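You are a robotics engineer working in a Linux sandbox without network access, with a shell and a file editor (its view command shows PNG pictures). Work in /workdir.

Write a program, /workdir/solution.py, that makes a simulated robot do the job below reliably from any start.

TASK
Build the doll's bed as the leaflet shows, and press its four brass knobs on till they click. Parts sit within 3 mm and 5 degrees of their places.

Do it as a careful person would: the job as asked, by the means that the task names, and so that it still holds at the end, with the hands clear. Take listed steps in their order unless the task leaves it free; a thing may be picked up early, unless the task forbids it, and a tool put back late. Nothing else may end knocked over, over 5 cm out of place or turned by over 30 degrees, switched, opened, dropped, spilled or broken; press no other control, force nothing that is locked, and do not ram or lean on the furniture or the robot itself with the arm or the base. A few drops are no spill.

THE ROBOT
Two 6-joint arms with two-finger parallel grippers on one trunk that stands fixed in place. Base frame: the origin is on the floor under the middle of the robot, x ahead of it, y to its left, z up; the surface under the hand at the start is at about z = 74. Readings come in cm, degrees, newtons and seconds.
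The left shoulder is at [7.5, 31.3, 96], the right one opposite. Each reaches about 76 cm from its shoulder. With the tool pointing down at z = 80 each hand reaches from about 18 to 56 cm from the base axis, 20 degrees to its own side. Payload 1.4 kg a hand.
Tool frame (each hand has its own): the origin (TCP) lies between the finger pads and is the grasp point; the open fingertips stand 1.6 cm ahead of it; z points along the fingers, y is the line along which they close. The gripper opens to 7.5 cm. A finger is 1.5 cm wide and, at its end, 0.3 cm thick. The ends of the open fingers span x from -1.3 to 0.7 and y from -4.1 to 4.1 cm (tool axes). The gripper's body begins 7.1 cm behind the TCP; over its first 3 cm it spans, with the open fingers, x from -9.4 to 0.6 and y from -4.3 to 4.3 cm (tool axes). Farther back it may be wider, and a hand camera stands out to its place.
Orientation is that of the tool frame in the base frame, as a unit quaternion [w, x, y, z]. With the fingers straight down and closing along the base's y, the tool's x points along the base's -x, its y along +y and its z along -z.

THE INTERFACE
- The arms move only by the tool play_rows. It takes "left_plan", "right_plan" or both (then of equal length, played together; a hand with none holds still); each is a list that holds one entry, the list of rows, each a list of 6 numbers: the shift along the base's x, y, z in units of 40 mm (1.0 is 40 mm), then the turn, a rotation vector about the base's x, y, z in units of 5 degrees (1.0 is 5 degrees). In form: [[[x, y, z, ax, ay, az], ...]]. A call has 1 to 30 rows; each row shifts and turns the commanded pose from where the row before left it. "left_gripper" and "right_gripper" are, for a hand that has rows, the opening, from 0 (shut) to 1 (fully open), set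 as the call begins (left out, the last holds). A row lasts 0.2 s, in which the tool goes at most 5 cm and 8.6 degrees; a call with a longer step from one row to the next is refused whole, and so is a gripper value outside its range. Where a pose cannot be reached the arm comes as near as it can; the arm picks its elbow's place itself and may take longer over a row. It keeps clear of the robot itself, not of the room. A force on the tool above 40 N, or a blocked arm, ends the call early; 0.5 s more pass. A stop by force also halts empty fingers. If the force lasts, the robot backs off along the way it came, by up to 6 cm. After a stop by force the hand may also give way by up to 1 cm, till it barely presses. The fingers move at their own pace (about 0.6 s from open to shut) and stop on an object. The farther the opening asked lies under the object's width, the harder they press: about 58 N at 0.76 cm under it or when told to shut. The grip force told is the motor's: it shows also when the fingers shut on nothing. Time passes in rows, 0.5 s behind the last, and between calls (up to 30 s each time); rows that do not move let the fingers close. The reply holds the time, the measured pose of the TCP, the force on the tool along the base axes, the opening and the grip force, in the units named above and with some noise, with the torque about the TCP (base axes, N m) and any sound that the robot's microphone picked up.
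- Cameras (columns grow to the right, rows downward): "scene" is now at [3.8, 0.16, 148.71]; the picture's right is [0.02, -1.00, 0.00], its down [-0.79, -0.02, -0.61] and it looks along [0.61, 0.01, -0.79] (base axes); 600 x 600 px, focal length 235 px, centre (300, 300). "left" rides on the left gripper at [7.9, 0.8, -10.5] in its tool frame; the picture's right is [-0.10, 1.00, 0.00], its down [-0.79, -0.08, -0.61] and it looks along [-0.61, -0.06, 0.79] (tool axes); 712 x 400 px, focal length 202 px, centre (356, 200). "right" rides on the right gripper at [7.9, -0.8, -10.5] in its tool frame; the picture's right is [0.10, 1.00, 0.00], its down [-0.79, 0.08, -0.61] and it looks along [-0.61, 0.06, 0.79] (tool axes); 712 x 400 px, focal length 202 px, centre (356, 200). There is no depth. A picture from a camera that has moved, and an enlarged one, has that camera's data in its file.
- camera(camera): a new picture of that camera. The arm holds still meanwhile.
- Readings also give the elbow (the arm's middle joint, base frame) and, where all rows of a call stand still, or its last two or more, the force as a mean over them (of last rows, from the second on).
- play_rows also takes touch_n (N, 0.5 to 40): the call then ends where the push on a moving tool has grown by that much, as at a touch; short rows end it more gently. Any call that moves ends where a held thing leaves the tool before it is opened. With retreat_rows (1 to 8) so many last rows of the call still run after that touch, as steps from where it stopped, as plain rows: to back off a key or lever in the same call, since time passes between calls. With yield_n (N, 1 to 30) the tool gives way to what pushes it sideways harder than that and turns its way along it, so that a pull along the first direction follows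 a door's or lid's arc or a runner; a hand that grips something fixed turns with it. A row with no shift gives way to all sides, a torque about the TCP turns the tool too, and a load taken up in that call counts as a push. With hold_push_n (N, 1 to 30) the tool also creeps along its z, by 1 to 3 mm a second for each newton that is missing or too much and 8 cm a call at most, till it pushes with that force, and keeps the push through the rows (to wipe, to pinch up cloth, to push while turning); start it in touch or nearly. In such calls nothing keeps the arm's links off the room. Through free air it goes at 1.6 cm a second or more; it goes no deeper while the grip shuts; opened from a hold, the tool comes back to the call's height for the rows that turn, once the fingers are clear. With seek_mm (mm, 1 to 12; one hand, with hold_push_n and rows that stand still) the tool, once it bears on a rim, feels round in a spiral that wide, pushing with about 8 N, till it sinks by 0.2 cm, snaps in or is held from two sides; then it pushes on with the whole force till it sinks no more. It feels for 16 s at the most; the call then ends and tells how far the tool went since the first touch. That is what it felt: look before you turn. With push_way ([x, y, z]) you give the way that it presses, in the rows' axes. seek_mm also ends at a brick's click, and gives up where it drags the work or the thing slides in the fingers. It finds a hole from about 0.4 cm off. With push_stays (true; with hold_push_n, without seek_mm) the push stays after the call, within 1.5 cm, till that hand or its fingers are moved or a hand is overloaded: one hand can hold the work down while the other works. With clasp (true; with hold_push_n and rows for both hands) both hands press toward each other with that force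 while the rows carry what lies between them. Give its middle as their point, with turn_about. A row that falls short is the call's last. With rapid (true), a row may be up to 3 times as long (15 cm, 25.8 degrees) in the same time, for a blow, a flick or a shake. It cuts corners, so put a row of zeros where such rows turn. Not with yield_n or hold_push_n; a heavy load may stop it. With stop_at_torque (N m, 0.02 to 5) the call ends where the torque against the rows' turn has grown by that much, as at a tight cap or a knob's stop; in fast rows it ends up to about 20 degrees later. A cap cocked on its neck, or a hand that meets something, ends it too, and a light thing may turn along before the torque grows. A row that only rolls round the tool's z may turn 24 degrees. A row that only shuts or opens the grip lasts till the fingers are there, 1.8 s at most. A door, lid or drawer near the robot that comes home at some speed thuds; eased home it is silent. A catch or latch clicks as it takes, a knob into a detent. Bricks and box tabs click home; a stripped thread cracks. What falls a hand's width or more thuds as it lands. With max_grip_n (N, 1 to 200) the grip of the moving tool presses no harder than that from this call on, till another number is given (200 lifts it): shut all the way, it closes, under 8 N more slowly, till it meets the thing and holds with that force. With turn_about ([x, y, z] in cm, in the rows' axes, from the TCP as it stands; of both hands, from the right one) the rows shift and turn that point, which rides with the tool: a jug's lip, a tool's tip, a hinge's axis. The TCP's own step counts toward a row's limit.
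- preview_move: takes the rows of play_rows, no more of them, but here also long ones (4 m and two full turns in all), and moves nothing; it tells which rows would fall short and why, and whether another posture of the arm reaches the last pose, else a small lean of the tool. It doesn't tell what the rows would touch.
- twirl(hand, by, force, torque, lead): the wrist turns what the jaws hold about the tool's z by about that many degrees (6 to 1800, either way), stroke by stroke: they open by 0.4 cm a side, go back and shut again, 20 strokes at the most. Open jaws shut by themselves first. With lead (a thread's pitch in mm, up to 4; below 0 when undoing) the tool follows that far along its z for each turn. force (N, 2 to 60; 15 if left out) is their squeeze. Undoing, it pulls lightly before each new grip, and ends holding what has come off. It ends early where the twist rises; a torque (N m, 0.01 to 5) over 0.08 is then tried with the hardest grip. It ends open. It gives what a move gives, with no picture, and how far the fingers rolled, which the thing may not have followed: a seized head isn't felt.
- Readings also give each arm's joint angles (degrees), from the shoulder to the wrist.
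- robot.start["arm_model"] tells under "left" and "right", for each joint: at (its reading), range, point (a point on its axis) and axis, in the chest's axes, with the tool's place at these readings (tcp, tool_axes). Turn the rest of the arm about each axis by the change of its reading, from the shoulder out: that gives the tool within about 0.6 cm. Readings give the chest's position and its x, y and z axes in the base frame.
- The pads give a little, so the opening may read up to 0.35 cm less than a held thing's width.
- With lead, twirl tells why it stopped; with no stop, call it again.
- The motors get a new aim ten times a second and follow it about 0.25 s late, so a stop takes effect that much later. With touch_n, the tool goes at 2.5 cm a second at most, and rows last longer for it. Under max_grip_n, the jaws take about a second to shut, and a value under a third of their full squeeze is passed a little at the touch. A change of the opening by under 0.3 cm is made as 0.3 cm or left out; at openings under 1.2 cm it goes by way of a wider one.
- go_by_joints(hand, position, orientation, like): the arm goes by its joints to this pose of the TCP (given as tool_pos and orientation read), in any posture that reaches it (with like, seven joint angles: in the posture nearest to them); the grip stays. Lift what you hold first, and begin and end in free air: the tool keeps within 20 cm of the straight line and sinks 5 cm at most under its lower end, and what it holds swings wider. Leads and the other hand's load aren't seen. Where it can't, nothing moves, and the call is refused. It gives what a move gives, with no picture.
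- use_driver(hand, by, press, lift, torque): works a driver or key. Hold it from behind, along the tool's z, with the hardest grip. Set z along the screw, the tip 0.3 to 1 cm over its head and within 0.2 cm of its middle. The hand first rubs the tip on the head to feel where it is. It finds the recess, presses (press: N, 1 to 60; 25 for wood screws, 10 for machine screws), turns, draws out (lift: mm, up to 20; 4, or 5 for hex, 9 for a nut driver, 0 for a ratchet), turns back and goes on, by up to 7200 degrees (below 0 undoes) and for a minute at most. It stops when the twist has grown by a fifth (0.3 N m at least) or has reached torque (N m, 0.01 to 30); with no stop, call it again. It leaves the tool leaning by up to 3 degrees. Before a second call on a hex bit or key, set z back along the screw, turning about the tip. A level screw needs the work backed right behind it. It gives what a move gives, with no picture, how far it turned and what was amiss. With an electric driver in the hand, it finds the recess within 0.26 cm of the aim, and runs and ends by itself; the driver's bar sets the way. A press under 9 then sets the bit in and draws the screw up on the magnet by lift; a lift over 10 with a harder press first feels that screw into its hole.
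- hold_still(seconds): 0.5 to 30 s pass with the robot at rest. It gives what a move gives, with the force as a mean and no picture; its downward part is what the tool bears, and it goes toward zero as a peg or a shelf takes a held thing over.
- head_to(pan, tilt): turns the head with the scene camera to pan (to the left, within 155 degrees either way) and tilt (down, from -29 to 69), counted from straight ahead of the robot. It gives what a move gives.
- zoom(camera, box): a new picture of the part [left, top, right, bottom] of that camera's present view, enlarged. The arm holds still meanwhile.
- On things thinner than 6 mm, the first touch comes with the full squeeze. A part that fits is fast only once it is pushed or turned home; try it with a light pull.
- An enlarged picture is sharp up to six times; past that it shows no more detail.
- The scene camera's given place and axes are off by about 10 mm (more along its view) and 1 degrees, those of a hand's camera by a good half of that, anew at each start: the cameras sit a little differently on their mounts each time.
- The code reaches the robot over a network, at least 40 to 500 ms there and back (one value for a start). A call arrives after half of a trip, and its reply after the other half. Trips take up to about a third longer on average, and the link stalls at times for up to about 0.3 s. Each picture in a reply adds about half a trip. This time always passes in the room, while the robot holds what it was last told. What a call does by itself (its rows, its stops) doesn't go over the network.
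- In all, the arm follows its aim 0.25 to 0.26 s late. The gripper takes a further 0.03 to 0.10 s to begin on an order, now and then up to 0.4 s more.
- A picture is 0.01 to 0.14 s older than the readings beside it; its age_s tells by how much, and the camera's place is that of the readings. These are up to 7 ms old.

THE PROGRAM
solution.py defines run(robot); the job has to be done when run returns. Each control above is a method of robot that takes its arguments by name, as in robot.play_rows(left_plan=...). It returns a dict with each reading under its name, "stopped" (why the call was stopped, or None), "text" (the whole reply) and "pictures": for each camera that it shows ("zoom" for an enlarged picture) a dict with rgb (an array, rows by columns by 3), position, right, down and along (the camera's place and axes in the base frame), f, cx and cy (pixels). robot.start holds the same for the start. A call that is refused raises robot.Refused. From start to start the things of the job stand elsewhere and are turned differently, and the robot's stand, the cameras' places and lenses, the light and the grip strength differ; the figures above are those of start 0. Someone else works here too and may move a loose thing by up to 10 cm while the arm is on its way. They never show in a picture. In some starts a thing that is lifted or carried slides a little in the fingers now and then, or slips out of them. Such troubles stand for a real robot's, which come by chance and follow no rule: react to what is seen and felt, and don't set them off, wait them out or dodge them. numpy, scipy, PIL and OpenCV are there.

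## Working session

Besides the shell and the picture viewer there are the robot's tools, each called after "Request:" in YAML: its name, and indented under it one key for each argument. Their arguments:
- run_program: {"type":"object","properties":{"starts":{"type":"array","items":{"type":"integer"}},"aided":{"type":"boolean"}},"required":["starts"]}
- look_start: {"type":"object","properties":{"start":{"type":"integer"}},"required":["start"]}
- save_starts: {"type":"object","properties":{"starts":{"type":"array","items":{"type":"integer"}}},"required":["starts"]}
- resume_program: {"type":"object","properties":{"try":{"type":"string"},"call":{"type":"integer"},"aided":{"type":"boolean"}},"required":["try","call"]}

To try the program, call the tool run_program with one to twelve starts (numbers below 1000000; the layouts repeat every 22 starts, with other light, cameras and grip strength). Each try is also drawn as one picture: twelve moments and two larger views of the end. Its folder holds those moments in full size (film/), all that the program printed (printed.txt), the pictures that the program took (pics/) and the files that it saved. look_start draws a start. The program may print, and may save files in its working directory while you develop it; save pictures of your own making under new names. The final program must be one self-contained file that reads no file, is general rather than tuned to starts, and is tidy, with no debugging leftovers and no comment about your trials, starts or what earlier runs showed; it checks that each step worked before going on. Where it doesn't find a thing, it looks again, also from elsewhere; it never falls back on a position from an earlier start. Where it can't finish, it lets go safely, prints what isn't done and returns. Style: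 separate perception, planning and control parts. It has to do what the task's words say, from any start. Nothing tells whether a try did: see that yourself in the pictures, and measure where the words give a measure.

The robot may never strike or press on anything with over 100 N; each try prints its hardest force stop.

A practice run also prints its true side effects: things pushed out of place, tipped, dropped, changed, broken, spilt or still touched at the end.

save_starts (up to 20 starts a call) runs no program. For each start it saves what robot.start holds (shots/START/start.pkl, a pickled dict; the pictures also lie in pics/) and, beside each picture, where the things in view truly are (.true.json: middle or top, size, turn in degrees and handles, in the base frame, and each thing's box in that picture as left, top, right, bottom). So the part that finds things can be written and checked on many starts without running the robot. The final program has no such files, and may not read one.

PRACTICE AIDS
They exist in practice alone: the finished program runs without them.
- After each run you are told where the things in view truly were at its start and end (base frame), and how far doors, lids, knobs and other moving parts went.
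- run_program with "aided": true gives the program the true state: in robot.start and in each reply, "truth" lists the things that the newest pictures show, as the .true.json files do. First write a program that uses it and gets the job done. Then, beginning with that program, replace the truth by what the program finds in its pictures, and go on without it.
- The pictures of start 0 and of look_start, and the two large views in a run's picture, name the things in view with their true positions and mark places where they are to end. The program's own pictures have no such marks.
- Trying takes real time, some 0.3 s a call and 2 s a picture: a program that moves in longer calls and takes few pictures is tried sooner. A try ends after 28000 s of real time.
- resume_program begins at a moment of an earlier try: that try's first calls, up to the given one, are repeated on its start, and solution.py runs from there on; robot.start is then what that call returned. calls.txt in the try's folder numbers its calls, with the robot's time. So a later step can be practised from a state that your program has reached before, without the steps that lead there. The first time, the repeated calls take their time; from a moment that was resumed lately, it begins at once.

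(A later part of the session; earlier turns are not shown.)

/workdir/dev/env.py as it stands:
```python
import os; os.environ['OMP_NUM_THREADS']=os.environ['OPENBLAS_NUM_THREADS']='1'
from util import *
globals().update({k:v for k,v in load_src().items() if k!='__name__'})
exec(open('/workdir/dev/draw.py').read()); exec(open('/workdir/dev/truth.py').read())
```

```bash
cd /workdir && cat src/j_job.py && cat dev/x_press.py && cat dev/harness.py
```

```text
# ======================================================================================
# The job
# ======================================================================================

class Job:
    SETBACKS, TRIES, PRESSES = 7, 24, 7
    SKEW = 0.22
    CLOSER_SKEW = {"short panel": 0.1, None: 0.15}  # while the short end can still be lifted, and at the end

    def __init__(self, robot):
        link = Link(robot)
        self.world = World(link, [Drive(link, side) for side in ("left", "right")])
        self.planner = Planner(self.world)
        self.hands = {arm: Hand(self.world, self.planner, arm) for arm in self.world.arms}
        self.clearings, self.presses, self.squarings = (collections.Counter() for _ in range(3))
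        self.clicked, self.resited = set(), False

    @property
    def stage(self):
        return sum(slot.part is not None for slot in self.planner.slots)

    def rest(self, but=None):
        for arm, hand in self.hands.items():
            if arm is not but:
                hand.rest()

    def hand(self, arm):
        """One arm's hand, with the other arm out of its way."""
        self.rest(but=arm)
        return self.hands[arm]

    def prepare(self):
        """Finds the board and the parts, and how the arms and their cameras truly stand."""
        world = self.world
        for arm in world.arms:
            arm.drive.anchor(arm.q - (0, 8, 0, 0, 0, 0))
            arm.drive.travel([rest_joints(arm)], FULL_OPENING)
        if not world.first_survey():
            raise Setback("the board isn't in sight")
        for arm in world.arms:
            side = np.sign(arm.linkage.base[1])
            for k, (x, y, z, yaw) in enumerate(((40, side * 10, 102, -side * 30),
                                                (42, np.clip(world.board.pose.p[1], -8, 8) + side * 28, 97, 0))):
                self.hand(arm).travel(arm.calibration.solve(np.array([x, y, z]), leaning(10, yaw)))
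                picture = world.link.picture(arm.side)
                if k == 0:
                    arm.fit_camera([world.start_pictures[arm.side], picture])
                view = View(picture, arm.camera)
                world.fit([view])
                world.find_missing(view)
        self.planner.choose_site()

    def search(self, kind):
        """Looks for a missing part with each hand from above."""
        world = self.world
        for arm, y, x in itertools.product(world.arms, (30, 8, 52), (40, 28)):
            q = arm.calibration.solve(np.array([x, y * np.sign(arm.linkage.base[1]), 103]), leaning(5))
            if world.missing(kind) and arm.linkage.room(q) > 3 and self.planner.route(arm, q, arm.opening):
                self.hand(arm).travel(q)
                world.find_missing(world.look(arm), every_way=True)

    def watch(self, slot, hand):
        """Has the other hand's camera watch the joint that one hand works at."""
        for arm, other in self.hands.items():
            if other is not hand and other.face(slot):
                self.world.look(arm)

    def put_away(self, hand):
        """Puts what a hand holds on the felt, or a panel back in its holder."""
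        part = hand.load
        if part is not None and part.family == "panel":
            slot = holder_slot(part.kind, hand.origin)
            hand.bring(slot.pose, slot.hover)
            self.watch(slot, hand)
            if not hand.seat(slot):
                raise Setback(f"the {part.kind} doesn't go back in its holder")
        elif part is not None:
            hand.set_down(self.planner.put_aside(part, hand.arm, hand.origin, hand.taken_at))

    def take_stock(self):
        """After a setback: empties the hands, draws them back and checks where everything is."""
        for arm, hand in self.hands.items():
            if hand.load is not None:
                self.put_away(self.hand(arm))
        self.rest()
        self.world.survey()
        ends, rails = self.planner.slots[:2], self.planner.slots[2:4]
        if not any(slot.part or self.riders(slot) for slot in rails):
            for slot, leeway in zip(ends, ((3.0, 6), (1.0, 4))):
                if slot.part and np.any(np.greater(slot.gap_to(slot.part.pose), leeway)):
                    slot.vacate()

    def check(self, part, slot, arm):
        """Looks whether a part that was let go sits in its slot; if it seems not to, again from the side."""
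        expected = part.pose
        if not (self.world.confirm(part, slot, arm) or slot.guides(part.pose)):
            seen = part.pose
            self.hands[arm].face(slot)
            part.place(expected)
            if not (self.world.confirm(part, slot, arm) or slot.guides(part.pose)):
                part.place(seen)
                raise Setback(f"the {slot.name} isn't in its place")

    def move(self, carry, slot):
        """Takes a part to a free place, or to its slot while the other hand's camera watches.

        Returns False if the move has to be planned anew.
        """
        hand = self.hand(carry.arm)
        if not hand.take(carry):
            return False
        if carry.settled is not None:
            hand.set_down(carry)
            return True
        hand.bring(carry.release, slot.hover)
        if slot.kind != "tall end":
            self.watch(slot, hand)
        if any(support.part is None for support in slot.supports):
            raise Setback(f"what bears the {slot.name} has moved")
        if not any(hand.seat(slot) for _ in range(3)):
            raise Setback(f"the {slot.name} doesn't go in")
        self.check(carry.part, slot, carry.arm)
        return True

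    def make_room(self, parts):
        """Moves one of these parts out of the bed's way; returns whether it tried to."""
        for part in parts:
            slot = self.planner.last_slot(part.kind)
            carry = self.clearings[part] < 6 and self.planner.next_carry([part], slot, for_long=True)
            if carry:
                self.clearings[part] += 1
                self.clearings[part] += 2 * self.move(carry, slot)
                return True
        return False

    def fill(self, slot):
        """Makes one move toward filling a slot; until the frame stands, parts in its way go first."""
        planner, loose = self.planner, self.world.loose
        blocking = list(filter(planner.in_the_way, loose())) if slot in planner.slots[:4] else []
        urgent = [part for part in blocking if part.kind == slot.kind]
        carry = planner.next_carry(urgent, slot) or planner.next_carry(loose(slot.kind), slot)
        blocking = [part for part in blocking if not (carry and part is carry.part)]
        if self.make_room(blocking):
            return
        if blocking and self.stage == 0 and not self.resited:
            self.resited = True
            planner.choose_site()
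            return
        if carry is None and self.make_room(planner.hindrances(slot)):
            return
        if carry is None:
            for part in loose(slot.kind):
                if part.corners()[:, 2].min() < self.world.BOARD_LEVEL + 1:
                    self.world.forget(part)
            self.search(slot.kind)
            raise Setback(f"no {slot.kind} was within reach")
        self.move(carry, slot)

    def riders(self, slot):
        return [part for part in self.world.loose(slot.kind) if slot.guides(part.pose)]

    def shunt(self, slot):
        """Works the rail that lies in the ends' notches toward its seat."""
        carry = self.planner.straddle(self.riders(slot)[0], slot)
        if carry is None:
            raise Setback(f"the {slot.name} can't be reached")
        self.hand(carry.arm).shunt(carry, slot)
        self.check(carry.part, slot, carry.arm)

    def square(self, slot):
        """Brings the short end back in line with the tall one."""
        panel = [other for other in self.planner.slots if other.kind == "short panel" and other.part]
        held = (panel + [slot])[0]
        carry = self.planner.handle(held.part)
        self.squarings[self.stage] += 1
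        if carry is None:
            raise Setback(f"the {held.name} can't be reached")
        try:
            self.hand(carry.arm).square(carry, slot)
        finally:
            if held.part is not None and held.part.parent is None:
                self.check(carry.part, held, carry.arm)

    def press(self, slot):
        knob, clicks = slot.part, self.world.link.clicks
        carry = self.planner.handle(knob)
        if carry is None:
            raise Setback(f"the {slot.name} can't be reached from above")
        try:
            self.hand(carry.arm).press(carry, self.presses[knob])
        finally:
            if self.world.link.clicks > clicks:
                self.clicked.add(knob)
        self.presses[knob] += 1
        self.world.study(carry.arm, knob.corners())

    def unclicked(self):
        """The slots whose knob stands on its peg, but hasn't been heard to snap on."""
        return [slot for slot in self.planner.slots
                if slot.kind == "knob" and slot.part and slot.part not in self.clicked]

    def next_step(self):
        """The first thing that the bed still needs, as a method and a slot; or None."""
        slots = self.planner.slots
        empty = [slot for slot in slots if slot.part is None]
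        for slot in self.unclicked():
            if self.presses[slot.part] < self.PRESSES:
                return self.press, slot
        if empty and self.riders(empty[0]):
            return self.shunt, empty[0]
        closer = self.CLOSER_SKEW.get(empty[0].kind if empty else None, self.SKEW)
        if slots[0].part and slots[1].part and abs(skew(slots[1])) > (
                closer if self.squarings[self.stage] < 2 else self.SKEW):
            return self.square, slots[1]
        return (self.fill, empty[0]) if empty else None

    def build(self):
        """Builds the bed in the leaflet's order, till it is done or a step has failed too often."""
        self.prepare()
        setbacks, tries, unsure = collections.Counter(), collections.Counter(), False
        while unsure or self.next_step():
            stage = self.stage
            tries[stage] += 1
            if setbacks[stage] > self.SETBACKS or tries[stage] > self.TRIES:
                return
            try:
                if unsure:
                    self.take_stock()
                else:
                    step, slot = self.next_step()
                    step(slot)
                unsure = False
            except Setback as setback:
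                print(f"Setback: {setback}.")
                setbacks[stage] += 1
                unsure = True

    def undone(self):
        """What the bed still lacks, in words."""
        slots = self.planner.slots
        if not slots:
            return ["nothing is built"]
        lacks = [f"the {slot.name} isn't in" for slot in slots if slot.part is None]
        lacks += [f"the {slot.name} hasn't clicked" for slot in self.unclicked()]
        askew = slots[0].part and slots[1].part and abs(skew(slots[1])) > 0.3
        return lacks + ["the bed is askew"] * bool(askew)

    def withdraw(self):
        """Leaves the hands empty and clear of the bed, as far as that can be done."""
        for hand in self.hands.values():
            try:
                self.put_away(hand)
                hand.rest()
            except Setback as setback:
                print(f"Setback: {setback}.")


def run(robot):
    job = Job(robot)
    try:
        job.build()
    except Setback as setback:
        print(f"Setback: {setback}.")
    job.withdraw()
    lacks = job.undone()
    print("Not done: " + "; ".join(lacks) + "." if lacks else "The bed is built and all four knobs have clicked.")

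def wlead(d,q,F,M=(0,0,0)):
    J=d.linkage.jacobian(q)
    tq=np.degrees(np.array(F,float)@J[:3])/100+np.degrees(np.array(M,float)@J[3:])
    return np.degrees(tq/d.STIFFNESS)
def x_bear(self,forces,slant):
    cfg=H['cfg']; q,clicks=self.q,self.link.clicks; H['pressing']=None
    def look():
        r=self.link.call('camera',camera='scene'); T=r.get('truth') or []; T=T['things'] if isinstance(T,dict) else T
        p=self.linkage.pose(self.q).p
        k=[t for t in T if 'knob' in t['name']]; k=min(k,key=lambda t:norm(np.array(t['centre'])-p)) if k else None
        e=[t for t in T if 'tall end' in t['name']]
        log('   TRUTH',*[(t['name'],t['centre'],t['tilt'],t['yaw']) for t in ([k] if k else [])+e])
    if cfg.get('look'): look()
    for st in cfg['seq']:
        if st=='look': look(); continue
        if isinstance(st,dict):
            st=dict(st); to=st.pop('to',None); n=st.pop('rows',10); rows=np.zeros((n,6))
            if to:
                m=st.pop('over',3); r=np.array(to+[0]*(6-len(to)),float); aim=self.idle(q)+wlead(self,q,r[:3]*(1,1,-1),r[3:])
                P=[self.linkage.pose(a) for a in np.linspace(self.aim,aim,m+1)]; tw=np.array([a.twist_to(b) for a,b in zip(P,P[1:])])
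                rows[:m]=np.c_[tw[:,:3]/4,np.degrees(tw[:,3:])/5]; self.aim=aim
            r=self.link.call('play_rows',**{f'{self.side}_plan':[rows.tolist()]},**st); stopped=r['stopped']
            log('X',st.get('hold_push_n'),to,'dq',self.q-q,'F',self.reading('contact_force'),'T',self.reading('wrist_torque'),'w',self.reading('width'),stopped,'CLICK' if self.link.clicks>clicks else '')
            H['out']=f"{'CLICK' if self.link.clicks>clicks else 'none'} {stopped}"
            if stopped: self.aim=self.q
            if stopped or self.link.clicks>clicks: break
            continue
        rows=[np.array(s+[0]*(6-len(s)),float) for s in st]
        aims=[self.idle(q)+wlead(self,q,r[:3]*(1,1,-1),r[3:]) for r in rows]
        gap=max(self.linkage.pose(a).gap_to(self.linkage.pose(q))[0] for a in aims)
        stopped=self.play(aims)
        log('X',st[-1],f'gap {gap:.1f}','dq',self.q-q,'F',self.reading('contact_force'),'T',self.reading('wrist_torque'),'w',self.reading('width'),stopped,'CLICK' if self.link.clicks>clicks else '')
        H['out']=f"{st[-1]} {'CLICK' if self.link.clicks>clicks else 'none'} {stopped}"
        if stopped or self.link.clicks>clicks: break
    if cfg.get('look'): look()
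    r=dict(stopped=self.anchor(self.idle(self.q)))
    log('X off dq',self.q-q,'F',self.reading('contact_force'),'T',self.reading('wrist_torque'),r['stopped'])
    if cfg.get('look'): look()
    H['out']+=f' end {self.link.clicks-clicks}'
def experiment(job,cfg):
    H['cfg']=cfg; Drive.bear_down=x_bear
    step,slot=job.next_step(); step(slot)
    return H.get('out')

class Stop(BaseException): pass
H=dict(n=0,pics=0,depth=0,t0=time.time(),limit=1e9,job=None,fits=0)
def log(*a):
    j=H['job']; t=j.world.link.readings['time'] if j else 0
    H['log'].write(f"{H['n']:4d} {t:6.1f} "+' '*H['depth']+' '.join(f'{x:.2f}' if isinstance(x,float) else str(x) for x in a)+'\n'); H['log'].flush()
def rec(**k): pickle.dump(dict(n=H['n'],**k),H['rec']); H['rec'].flush()
def fp(p): return f'({p.p[0]:.2f},{p.p[1]:.2f},{p.p[2]:.2f} y{p.yaw:.1f} t{p.tilt:.1f})'
def hook(cls,name,before=None,after=None):
    old=getattr(cls,name)
    def new(self,*a,**k):
        c=before(self,*a,**k) if before else None
        H['depth']+=1
        try: r=old(self,*a,**k)
        finally: H['depth']-=1
        if after: after(self,c,r,*a,**k)
        return r
    setattr(cls,name,new)
def install():
    np.set_printoptions(precision=2,suppress=True,linewidth=250)
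    H['log']=open('log.txt','w'); H['rec']=open('rec.pkl','wb')
    def call_b(s,name,**k):
        if s.readings['time']>H['limit'] or os.path.exists('/workdir/dev/STOP'): raise Stop()
    def call_a(s,c,r,name,**k):
        H['n']+=1
        odd=[l for l in r['text'].split('\n') if not l.startswith(('time','left_','right_','chest','head pan','left joints','right joints','stops so far')) and l.strip()]
        if name in('camera','zoom'):
            for p in r['pictures'].values(): p['rgb']=np.ascontiguousarray(p['rgb']); H.setdefault('ids',{})[id(p['rgb'])]=(H['pics'],{q:v for q,v in p.items() if q!='rgb'}); H['pics']+=1
            odd=[l for l in odd if 'ound' in l or 'hear' in l]
        if odd or r['stopped']: log('!!',name,r['stopped'],' | '.join(odd)[:300])
    hook(Link,'call',call_b,call_a)
    def fol_a(s,c,r,path,*a,**k):
        rec(t='move',side=s.side,q0=c[0],lead=c[1],goal=path[-1],prev=path[-3:],rows=len(path),q=s.q,F=s.reading('contact_force'),T=s.reading('wrist_torque'))
        log('mv',s.side[0],len(path),'d',path[-1]-c[0],'e',s.q-path[-1])
    hook(Drive,'follow',lambda s,*a,**k:(s.q,dict(zip((1,-1),s.leads(a[0][-1])))),fol_a)
    hook(Drive,'grip',None,lambda s,c,r,o:log('grip',float(o),'->',s.reading('width')))
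    def tag(f):
        W=H['job'].world
        return 'bed' if f is W.bed else W.parts.index(f) if f in W.parts else None
    def vtag(v):
        W=H['job'].world; cams={id(W.scene):'scene',**{id(a.camera):a.side for a in W.arms}}
        return (cams[id(v.camera)],*H['ids'].get(id(v.rgb),(None,None)))
    def fit_b(s,views,suspects=None):
        s.update(); return snap(H['job']),{f:f.pose for f in [*(suspects or {}),*[a.tool for a in s.arms if any(v.camera is a.camera for v in views)]]},{tag(f):b for f,b in (suspects or {}).items()},list(s.parts),time.process_time(),{f:f.local for f in suspects or {}}
    def fit_a(s,c,r,views,suspects=None):
        rec(t='fit',k=H['fits'],before=c[0],after=snap(H['job']),views=[vtag(v) for v in views],arm=vtag(views[0])[0],suspects=c[2]); 
        o=f"FIT#{H['fits']} v{len(views)} q{r.quality():.2f}"; H['fits']+=1
        for f,p in c[1].items():
            g=c[5][f].gap_to(f.local) if f in c[5] else p.gap_to(f.pose)
            o+=f" | {getattr(f,'kind','bed' if f is s.bed else 'tool')} {g[0]:.2f},{g[1]:.1f}"+(f" q{r.quality(f):.2f}/{r.seen(f)} {fp(f.pose)}" if f.solid else '')
        poor=[f'{p.kind}{fp(p.pose)}q{r.quality(p):.2f}/{r.seen(p)}' for p in s.parts if r.seen(p)>=10 and r.quality(p)<.4]; S=H['job'].planner.slots
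        if s.bed in (suspects or {}) and S[0].part: o+=' | T'+fp(S[0].part.pose)+(f' S{S[1].pose.inv(S[1].part.pose.p)[:2]} {wrap(S[1].part.pose.yaw-S[0].part.pose.yaw,180):.1f}' if S[1].part else '')
        log(o,('POOR '+str(poor)) if poor else '',f'{time.process_time()-c[4]:.1f}s')
    hook(World,'forget',lambda s,p:log('FORGET',p.kind,fp(p.pose)))
    hook(World,'survey',lambda s:log('SURVEY'))
    hook(Planner,'lookout',None,lambda s,c,r,*a:log('lookout',r))
    def play_a(s,c,r,aims,opening=None,**k):
        if H.get('pressing') is not None: log('newtons',k.get('hold_push_n',0)); log('bear lead',s.aim-s.q,'dq',s.q-H['pressing'],'F',s.reading('contact_force'),r)
    hook(Drive,'play',None,play_a)
    def bd_a(s,*a): log('bear lead',s.aim-s.q,'dq',s.q-H['pressing'],'F',s.reading('contact_force')); H.update(pressing=None)
    hook(Drive,'bear_down',lambda s,*a:H.update(pressing=s.q),bd_a)
    hook(World,'fit',fit_b,fit_a)
    def truth(kind=None):
        T=H['job'].world.link.readings.get('truth') or []; T=T['things'] if isinstance(T,dict) else T
        return T
    def near_truth(part):
        if part is None: return ''
        T=[t for t in truth() if part.family in t['name']]
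        if not T: return ''
        t=min(T,key=lambda t:norm(np.array(t['centre'])-part.middle)); return f"T{t['centre']} y{t['yaw']} t{t['tilt']} d{np.array(t['centre'])-part.middle}"
    H['near_truth']=near_truth
    def insp_a(s,c,r,part,arm):
        g=c.gap_to(nearest_twin(part.kind,part.pose,c)); log('inspect',r,part.kind,fp(part.pose),f'moved {g[0]:.2f},{g[1]:.0f}',near_truth(part)); rec(t='inspect',after=snap(H['job']),pics=H['pics'])
    hook(World,'inspect',lambda s,part,arm:part.pose,insp_a)
    hook(World,'confirm',None,lambda s,c,r,part,slot,arm:log('CONFIRM',r,slot.name,fp(part.pose),'slot',fp(slot.pose),near_truth(part),*([slot._offsets(part.pose).ravel()]+[near_truth(u.part) for u in slot.supports] if part.kind=='rail' else [])))
    hook(World,'find_missing',lambda s,*a,**k:list(s.parts),lambda s,c,r,*a,**k:len(c)!=len(s.parts) and log('found',[p.kind+fp(p.pose) for p in s.parts if p not in c]))
    hook(Hand,'steer',lambda s,b,g,k,above=0.,**kw:log('steer',s._miss(b,g,k,above)[1].round(1)),lambda s,c,r,b,g,k,above=0.,**kw:r and log('steered',r,s._miss(b,g,k,above)[1].round(1)))
    def study_a(s,c,r,slot):
        p=s.load; G=[s._gate(slot)]; log('study off',*[((joint_points(p.kind,p.pose)-joint_points(p.kind,g))@g.R).ravel() for g in G],near_truth(p),*[near_truth(u.part) for u in slot.supports])
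    hook(Hand,'_study',None,study_a)
    hook(Hand,'_enter',None,lambda s,c,r,*a:log('ENTER',r))
    hook(RailSlot,'shunt',None,lambda s,c,r,p,h:log('SLIDE',tuple(map(int,h)),r,s._offsets(p).ravel()))
    hook(Hand,'shunt',lambda s,c,slot:log('SHUNT',c.arm.side,f'lean {np.degrees(np.arccos(-c.pick.R[2,2])):.0f}'))
    hook(Hand,'_dip',None,lambda s,c,r,b,l:log('dip',float(b.pose.p[2]-l)))
    hook(World,'slippage',None,lambda s,c,r,p,f:r and log('GRIP',p.kind,float(r)))
    hook(Planner,'choose_site',None,lambda s,c,r:log('SITE',fp(s.world.bed.pose)))
    hook(Hand,'_drag',lambda s,d:s.arm.tool.pose,lambda s,c,r,d:log('DRAG',d,s.arm.tool.pose.p-c.p))
    hook(Drive,'anchor',lambda s,q:s.q,lambda s,c,r,q:log('anchor',s.side[0],s.q-c))
    hook(Hand,'_roomiest',None,lambda s,c,r,*a:log('room',float(r[0]),float(r[1])))
    for n in('fill','shunt','square','press','take_stock'): hook(Job,n,lambda s,*a,n=n:(rec(t='step',state=snap(s)),log('----',n,*[x.name for x in a])))
    def stage_b(s,slot):
        if s.stage>=H.get('stage',99): raise Stop()
    hook(Job,'fill',stage_b)
    hook(Job,'move',lambda s,c,slot:log('MOVE',c.part.kind,fp(c.part.pose),'->',slot.name if c.settled is None else 'park',fp(c.release),c.arm.side,f'cost {c.cost:.1f} rough {c.grasp.rough} lean {np.degrees(np.arccos(-c.pick.R[2,2])):.0f}'))
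    hook(Hand,'press',lambda s,c,e:log('PRESS',fp(c.part.pose),c.arm.side,f'lean {np.degrees(np.arccos(-c.pick.R[2,2])):.0f}'),lambda s,c,r,*a:log('PRESSED',s.world.link.clicks))
    hook(Hand,'square',lambda s,c,slot:log('SQUARE',c.part.kind,c.arm.side,float(skew(slot))))
    oi=Setback.__init__
    def init(s,*a): oi(s,*a); log('SETBACK',*a)
    Setback.__init__=init
    globals()['print']=lambda *a:None
def layout_of(st):
    best=[]
    for k in range(20):
        d=json.load(open('/workdir/dev/layouts.json'))[str(k)]; best.append((norm(np.array(d)-np.r_[st['left_tool_pos'],st['right_tool_pos'],st['head pan, tilt']]),k))
    return min(best)
def run(robot):
    import builtins
    install(); cfg=json.load(open('/workdir/dev/cfg.json')); H['limit']=cfg.get('limit',1e9); H['stage']=cfg.get('stage',99); out=''
    try:
        if cfg.get('resume'):
            d,n=cfg['resume']; d='/workdir/runs/'+d; st=pickle.load(open(d+'/start.pkl','rb')); now=dict(robot.start)
            job=Job(FakeRobot(st)); job.world.link.robot=robot; H['job']=job; H['n']=n
            restore(job,[r for r in records(d) if r['t']=='step' and r['n']==n][-1]['state']); job.prepare=lambda:None
        else:
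            st=dict(robot.start); job=H['job']=Job(robot)
        pickle.dump(st,open('start.pkl','wb')); H['layout']=layout_of(st)[1]; log('cwd',os.getcwd(),layout_of(st))
        out=experiment(job,cfg)
    except Stop: out='stopped'
    except Exception: log(traceback.format_exc()); out=traceback.format_exc()[-200:]
    rec(t='end',state=snap(H['job'])); log('END',out)
    builtins.print(out,f"calls {H['n']} pics {H['pics']} real {time.time()-H['t0']:.0f} cpu {time.process_time():.0f}")
def experiment(job,cfg):
    Job.SETBACKS=cfg.get('setbacks',Job.SETBACKS)
    job.build(); job.withdraw(); return f'undone {job.undone()[:2]}'
```

```bash
cd /workdir; grep -n "def press" -A40 src/g_plan.py | head -90
```

```text
(no output)
```

```bash
cd /workdir && cat dev/press2.py; python dev/press2.py '035_*' 2>&1 | cut -c1-220 | head -90
```

```text
import sys,glob,re,pickle
sys.path.insert(0,'/workdir/dev')
from env import *
import numpy as np
def records(d):
    out=[]
    with open(d+'/rec.pkl','rb') as f:
        while True:
            try: out.append(pickle.load(f))
            except Exception: return out
for d in sorted(sum([glob.glob('/workdir/runs/'+p) for p in sys.argv[1:]],[])):
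    L=open(d+'/log.txt').read().split('\n'); R=[r for r in records(d) if r['t']=='move']
    st=pickle.load(open(d+'/start.pkl','rb')); cur=None
    for l in L:
        t=l.split()
        if len(t)<3: continue
        if t[2]=='----' and t[3]=='press': name=t[4]+' '+t[8]
        if t[2]=='PRESS': side=t[-3]; lk=Linkage(st['arm_model'][side],st['chest position']); cur=[f"{d[-2:]} {name} {side[0]}{t[-1]}"]; n=None; ev=''; last=None
        elif cur is None: continue
        elif t[2]=='newtons': n=t[3]
        elif t[2]=='!!': ev+=''.join(k[0].upper() for k in('snap','pop','thud','blocked','force') if k in l)
        elif t[2]=='bear':
            a=[np.array(x.replace(',',' ').split(),float) for x in re.findall(r'\[([^\]]*)\]',l)]
            q0=[r for r in R if r['n']<=int(t[0]) and r['side']==side][-1]['q']
            P=lk.pose(q0); k=P((-0.3,0,0.5)); P1=lk.pose(q0+a[1]); dp=(P1((-0.3,0,0.5))-k)*10; w=np.degrees(P.twist_to(P1)[3:])
            if n!=last or ev or not n: cur.append(f"{n or 'off'}:({dp[0]:.0f},{dp[1]:.0f},{dp[2]:.0f}|{w[0]:.1f},{w[1]:.1f}){ev}")
            last=n; n=None; ev=''
        elif t[2] in('PRESSED','SETBACK'): print(*cur[:1],*cur[2:],ev); cur=None
00 far tall l35 15:(-3,-1,-6|0.4,1.0)S off:(-1,-2,-2|0.1,0.0) 
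00 far short r19 15:(-1,-1,-4|-0.1,0.4) 19:(-2,-1,-6|-0.3,0.7)S off:(0,-1,-2|-0.2,-0.0) 
00 near tall l10 15:(0,1,-3|0.3,0.2)S off:(0,1,-2|0.0,0.0) 
00 near short r10 15:(-0,-1,-2|-0.2,0.1) 19:(-0,-0,-3|-0.3,0.1) 22:(-2,-2,-5|-0.4,0.5) 24.50:(-3,-2,-7|-0.5,0.7)S off:(-0,-0,-2|-0.2,-0.0) 
02 far tall l26 15:(-1,-0,-4|0.4,0.5) 19:(-3,0,-8|0.1,1.1)S off:(1,0,-2|-0.2,-0.1) 
02 far short r26 15:(-2,-1,-5|-0.4,0.3) 19:(-4,-1,-10|-0.6,0.8)S off:(-0,0,-2|-0.1,-0.5) 
02 near tall l10 15:(-0,0,-3|0.2,0.1)S off:(-0,0,-1|0.1,-0.0) 
02 near short r10 15:(-0,-1,-4|-0.4,0.0)S off:(0,-0,-2|-0.2,-0.2) 
04 far tall r28 15:(-3,0,-5|-0.3,0.3) 19:(-4,-2,-8|-1.0,0.6) 22:(-5,-2,-10|-1.1,0.7) 24.50:(-5,-2,-15|-1.5,1.1) 27:(-1,0,-2|-0.2,-0.5)B off:(-0,0,-1|-0.3,-0.8) 
04 far tall r26 15:(-2,0,-5|0.6,0.8) 19:(-3,0,-6|0.5,1.1) 22:(-4,-1,-9|0.2,1.4) 24.50:(-5,-1,-14|-0.1,2.0) 27:(-0,1,-2|0.4,0.1)B off:(0,1,-1|0.4,-0.1) 
04 far tall r26 15:(-2,0,-5|-0.3,0.7)S off:(-1,1,-0|-0.1,0.0)P 
04 far tall r26 15:(-2,-1,-5|0.1,0.4)S off:(-0,0,-2|0.3,-0.3) 
04 far short r9 15:(0,0,-3|-0.0,0.1) 19:(1,1,-4|0.0,0.2) 22:(0,1,-5|0.0,0.3) 24.50:(-1,1,-7|0.2,0.8)S off:(1,1,-2|0.1,0.0) 
04 near tall r11 15:(-1,0,-2|-0.4,-0.0) 19:(-1,0,-3|-0.4,0.0) 22:(-2,-1,-6|-0.8,0.4)S off:(-1,1,-2|-0.1,-0.1) 
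04 near short r11 15:(-0,1,-2|0.2,0.2) 19:(-1,1,-3|0.1,0.1)S off:(0,1,-1|0.2,-0.2) 
07 far tall l26 15:(-2,1,-5|0.7,0.7) 19:(-4,1,-10|0.4,1.2)S off:(0,1,-2|0.1,-0.1) 
07 far short r21 15:(-2,-0,-4|-0.1,0.3)S off:(-0,0,-2|0.1,-0.1) 
07 near tall l10 15:(-0,0,-4|0.2,-0.1)S off:(0,-1,-2|-0.0,-0.3) 
07 near short r10 15:(0,-1,-2|-0.5,-0.1) 19:(0,-1,-2|-0.7,-0.2) 22:(0,-2,-3|-0.7,-0.2) 24.50:(-2,-2,-6|-1.0,0.3)S off:(0,-1,-2|-0.4,-0.4) 
89 far tall l35 15:(-3,-0,-6|0.3,1.1) 19:(-5,0,-9|0.3,1.6) 22:(-5,-0,-13|0.5,2.1) 24.50:(-1,-1,-2|0.0,0.2)B off:(-0,-1,-1|0.0,-0.0) 
89 far tall l34 15:(-3,-1,-6|0.4,1.0) 19:(-4,-1,-8|0.6,1.3) 22:(-5,1,-15|0.9,2.1) 24.50:(-0,-0,-3|0.2,0.2)B off:(-0,-1,-2|0.2,-0.1) 
89 far tall l34 15:(-4,0,-5|-0.2,1.0) 19:(-5,0,-8|0.0,1.3) 22:(-5,1,-11|0.1,1.5) 24.50:(-1,1,-2|-0.2,-0.1)B off:(-0,1,-0|-0.2,-0.4) 
89 far tall l35 15:(-3,1,-6|0.6,1.1) 19:(-5,1,-9|0.9,1.7) 22:(-5,1,-16|0.9,2.6) 24.50:(-1,1,-3|0.3,0.6)B off:(-0,0,-1|0.3,0.3) 
89 far tall l34 15:(-3,-0,-6|0.2,1.0) 19:(-5,-0,-9|0.3,1.5) 22:(-5,-0,-12|0.3,1.8) 24.50:(1,0,-2|0.4,-0.3)B off:(1,0,-0|0.4,-0.5) 
89 far tall l34 15:(-3,-2,-5|-0.1,1.0) 19:(-5,-1,-9|0.0,1.6) 22:(-6,-1,-14|0.3,2.1) 24.50:(-0,-1,-2|1.0,-0.3)B off:(0,-1,0|1.0,-0.6) 
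89 far tall l34 15:(-3,-1,-5|0.3,1.1) 19:(-5,-0,-9|0.3,1.6) 22:(-5,-0,-11|0.5,1.6) 24.50:(-1,-2,-2|-0.7,0.2)B off:(-0,-1,-0|-0.7,-0.1) 
89 far short r20 15:(-1,-0,-4|0.3,0.5)S off:(1,0,-2|0.3,-0.0) 
89 near tall l10 15:(-1,-1,-2|-0.1,0.3) 19:(-2,-1,-3|-0.0,0.2) 22:(-3,0,-5|0.2,0.4) 24.50:(-3,-0,-6|0.2,0.6) 27:(-4,0,-9|0.6,1.0) 30:(-4,0,-10|0.4,1.1) off:(-1,-1,-1|-0.4,-0.1) 
89 near tall l10 15:(-0,1,-3|0.8,-0.2)S off:(0,1,-1|0.7,-0.5)P 
89 near tall l10 15:(-1,-0,-3|0.1,0.4)S off:(-1,0,-2|-0.1,0.3) 
89 near short r10 15:(-0,0,-2|0.1,0.2)S off:(0,0,-2|0.1,-0.0) 
90 far tall l27 off:(-0,-1,-2|-0.1,0.0) 
90 far short r15 15:(0,-1,-6|-0.8,0.3) 19:(-1,-2,-10|-1.2,0.7)S off:(1,-0,-2|-0.8,-0.2) 
90 near tall l11 15:(1,1,-3|0.5,-0.2) 19:(1,1,-3|0.7,-0.3) 22:(-0,2,-5|0.9,-0.0)S off:(0,-0,-2|0.3,-0.3) 
90 near short r10 15:(-1,-1,-4|-0.1,0.2)S off:(-0,0,-1|0.0,-0.1) 
92 far tall l26 15:(-3,-1,-8|0.6,0.9)S off:(-0,-1,-2|0.4,-0.0) 
92 far short r11 15:(-1,-0,-4|-0.4,0.2)S off:(0,0,-2|-0.6,-0.1) 
92 near tall l10 15:(-1,1,-5|0.4,0.4)S off:(0,0,-2|0.1,0.0) 
92 near short r10 15:(-0,1,-1|-0.0,0.0) 19:(-0,1,-3|0.1,0.2)S off:(0,1,-1|-0.0,-0.1) 
94 far tall l15 15:(-0,-0,-5|0.8,0.1) 19:(-1,1,-6|1.1,0.2) 22:(-2,1,-10|0.9,0.6)S off:(0,1,-3|0.5,-0.4) 
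94 far short r15 15:(-1,-1,-5|-0.3,0.1)S off:(-0,-1,-2|-0.1,-0.3) 
94 near tall l10 15:(-1,0,-4|0.3,0.1)S off:(-0,-0,-2|0.1,-0.1) 
94 near short r10 15:(-0,-1,-3|-0.5,0.2)S off:(-1,0,-2|-0.3,0.1) 
95 far tall l20 15:(-1,1,-5|0.7,0.3) 19:(-2,1,-9|0.6,0.9)S off:(0,-0,-2|0.2,-0.3) 
95 far short r11 15:(-0,-1,-4|-1.1,0.1) 19:(-1,-2,-6|-1.3,0.3)S off:(-0,-1,-2|-1.2,-0.2) 
95 near tall l10 15:(-1,0,-4|0.5,0.2)S off:(-1,0,-2|0.2,-0.1) 
95 near short r10 15:(-1,-1,-3|-0.3,0.3)S off:(-0,-0,-2|-0.2,0.1) 
97 far tall l28 15:(-1,-1,-4|0.4,0.4) 19:(-3,-1,-5|0.6,0.8) 22:(-4,0,-13|0.7,1.7)S off:(1,-1,-2|0.3,-0.2) 
97 far short r26 15:(-3,1,-6|0.2,0.5)S off:(-0,1,-2|0.2,-0.3) 
97 near tall l9 15:(-0,-1,-1|0.2,0.0) 19:(-0,0,-3|0.4,0.2)S off:(-0,-1,-2|0.2,-0.0) 
97 near short r9 15:(-1,-0,-4|-0.2,0.2)S off:(-0,0,-2|-0.0,-0.0) 
98 far tall l28 15:(-2,-0,-6|0.8,0.3) 19:(-4,0,-10|0.7,0.9)S off:(-0,-1,-2|0.2,-0.3) 
98 far short r10 15:(0,-0,-2|-0.4,0.0) 19:(-0,-1,-4|-0.4,0.3)S off:(1,-0,-2|-0.3,-0.1) 
98 near tall l10 15:(-0,1,-3|0.5,0.0) 19:(-0,2,-5|0.7,0.1)S off:(-0,1,-2|0.3,-0.1) 
98 near short r10 15:(0,-0,-1|-0.3,0.1) 19:(0,-1,-1|-0.4,0.1) 22:(-0,-0,-4|-0.5,0.4)S off:(0,-0,-1|-0.4,-0.1) 
99 far tall l15 15:(-1,-0,-3|0.4,0.3) 19:(-2,-0,-7|0.4,0.7)S off:(-0,-0,-2|0.2,-0.0) 
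99 far short r15 15:(-1,-0,-4|-0.3,0.5)S off:(-0,-0,-2|-0.4,0.0) 
99 near tall l10 15:(-0,1,-3|0.3,-0.0)S off:(0,0,-1|0.1,-0.2) 
99 near short r10 15:(-1,0,-2|-0.1,0.1) 19:(-1,0,-2|0.1,0.2) 22:(-3,-1,-5|-0.1,0.5)S off:(-0,0,-2|0.2,-0.2) 
```

```bash
cd /workdir && grep -n "def handle" -B2 -A32 src/g_plan.py; grep -n "knob" src/f_grasps.py src/b_models.py
```

```text
157-                                    HOVER[part.kind], at_put) for arm in self.world.arms)
158-
159:    def handle(self, part, ghosts=()):
160-        """The best grasp on a part of the bed, to press it or to shift it; or None."""
161-        grasps = pressing_grasps() if part.kind == "knob" else grasps_of(part.kind)
162-        return cheapest(Carry(part, arm, grasp, tool, part.pose, cost) for arm in self.world.arms for cost, grasp, tool
163-                        in self.picks(part, arm, grasps, self.obstacles() + list(ghosts), self.LOW_LIFT)[:1])
164-
165-    def straddle(self, rail, slot):
166-        """The best stand for the fingers about a rail that has to be shunted to its seat; or None."""
167-        pose, obstacles = slot.upright(rail.pose), self.obstacles(rail)
168-        for grasps in shunting_grasps(slot.hitch(rail.pose)):
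169-            tools, width, carries = [pose @ grasp.local for grasp in grasps], grasps[0].width, []
170-            for arm in self.world.arms:
171-                costs = self.rate(arm, *stacked(tools), width + 3.3, width, self.LOW_LIFT, obstacles)
172-                carries += [Carry(rail, arm, grasp, tool, rail.pose, cost + grasp.cost)
173-                            for grasp, tool, cost in zip(grasps, tools, costs) if np.isfinite(cost)]
174-            if carries:
175-                return cheapest(carries)
176-        return None
177-
178-    def room_before(self, kind):
179-        """What the bed takes up on the felt by the time that parts of a kind have their turn."""
180-        if family(kind) == "end" or kind == "rail" and self.slots[1].part is None:
181-            return self.ghosts(self.slots[:{"tall end": 0, "short end": 1, "rail": 2}[kind]])
182-        middle = self.slots[0].pose.toward(self.slots[1].pose, 0.5)
183-        return [Frame(middle, None, screen((-9.6, 9.6, -16.1, 16.1, 0, 7.5)))] + self.ghosts(self.slots[:2])
184-
185-    def _spots(self, part, obstacles, count=300):
186-        """Free places on the felt, each as the pose of letting go, the pose after, and a cost."""
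187-        random, board, solid = self.random, self.world.board.pose, part.solid
188-        roll = nearest_roll(part.kind, part.pose)
189-        if part.kind == "knob":
190-            rolls, count = ([(90, 90), (117, 90), (132, 90)], count) if roll > 90 else ([(90, 90)], count // 2)
191-        elif part.family == "end" or roll == 0:
src/f_grasps.py:38:def knob_grasps(pad, cost):
src/f_grasps.py:39:    """Grasps across a knob's ball from all round, `pad` ahead of the tool's origin."""
src/f_grasps.py:55:    if kind == "knob":
src/f_grasps.py:56:        return knob_grasps(1.0, 0)
src/f_grasps.py:71:    if kind == "knob":
src/f_grasps.py:72:        grasps += knob_grasps(1.3, 2)
src/f_grasps.py:91:    """Deep grasps on an upright knob; at a slight lean the push goes through the wrist."""
src/f_grasps.py:119:            for yaw in range(0, 360, 15 if kind == "knob" else 180)]
src/f_grasps.py:124:    if kind == "knob":
src/f_grasps.py:135:TOP = {"tall end": 0.0, "short end": 0.0, "rail": 3.0, "slat": 1.2, "knob": PEG_HEIGHT,
src/f_grasps.py:142:          "slat": (0.3, 0.3, 0.35), "knob": (0.4, 0.4, 0.55), **dict.fromkeys(PANELS, (0.4, 0.45, 0.4))}
src/f_grasps.py:157:              "knob": key_points(((0, 0, -KNOB_MIDDLE), (0.05, 0.05, 0.17)), ((0, 0, 3), (0.25, 0.25, 9))),
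src/f_grasps.py:296:    knobs = [Slot(f"{side} knob of the {name} end", "knob", [end], Pose((x, 0, POST_TOP[name] + KNOB_MIDDLE)))
src/f_grasps.py:298:    return [tall, short] + rails + slats + panels + knobs
src/b_models.py:69:def knob_solid():
src/b_models.py:70:    """The knob has its origin in the middle of the ball and its hole toward -z."""
src/b_models.py:91:          "rail": rail_solid(), "slat": slat_solid(), "knob": knob_solid(),
src/b_models.py:98:COUNTS = {"tall end": 1, "short end": 1, "tall panel": 1, "short panel": 1, "slat": 5, "rail": 2, "knob": 4}
src/b_models.py:102:         "knob": (90, 0, 162), "holder": (0,)}
```

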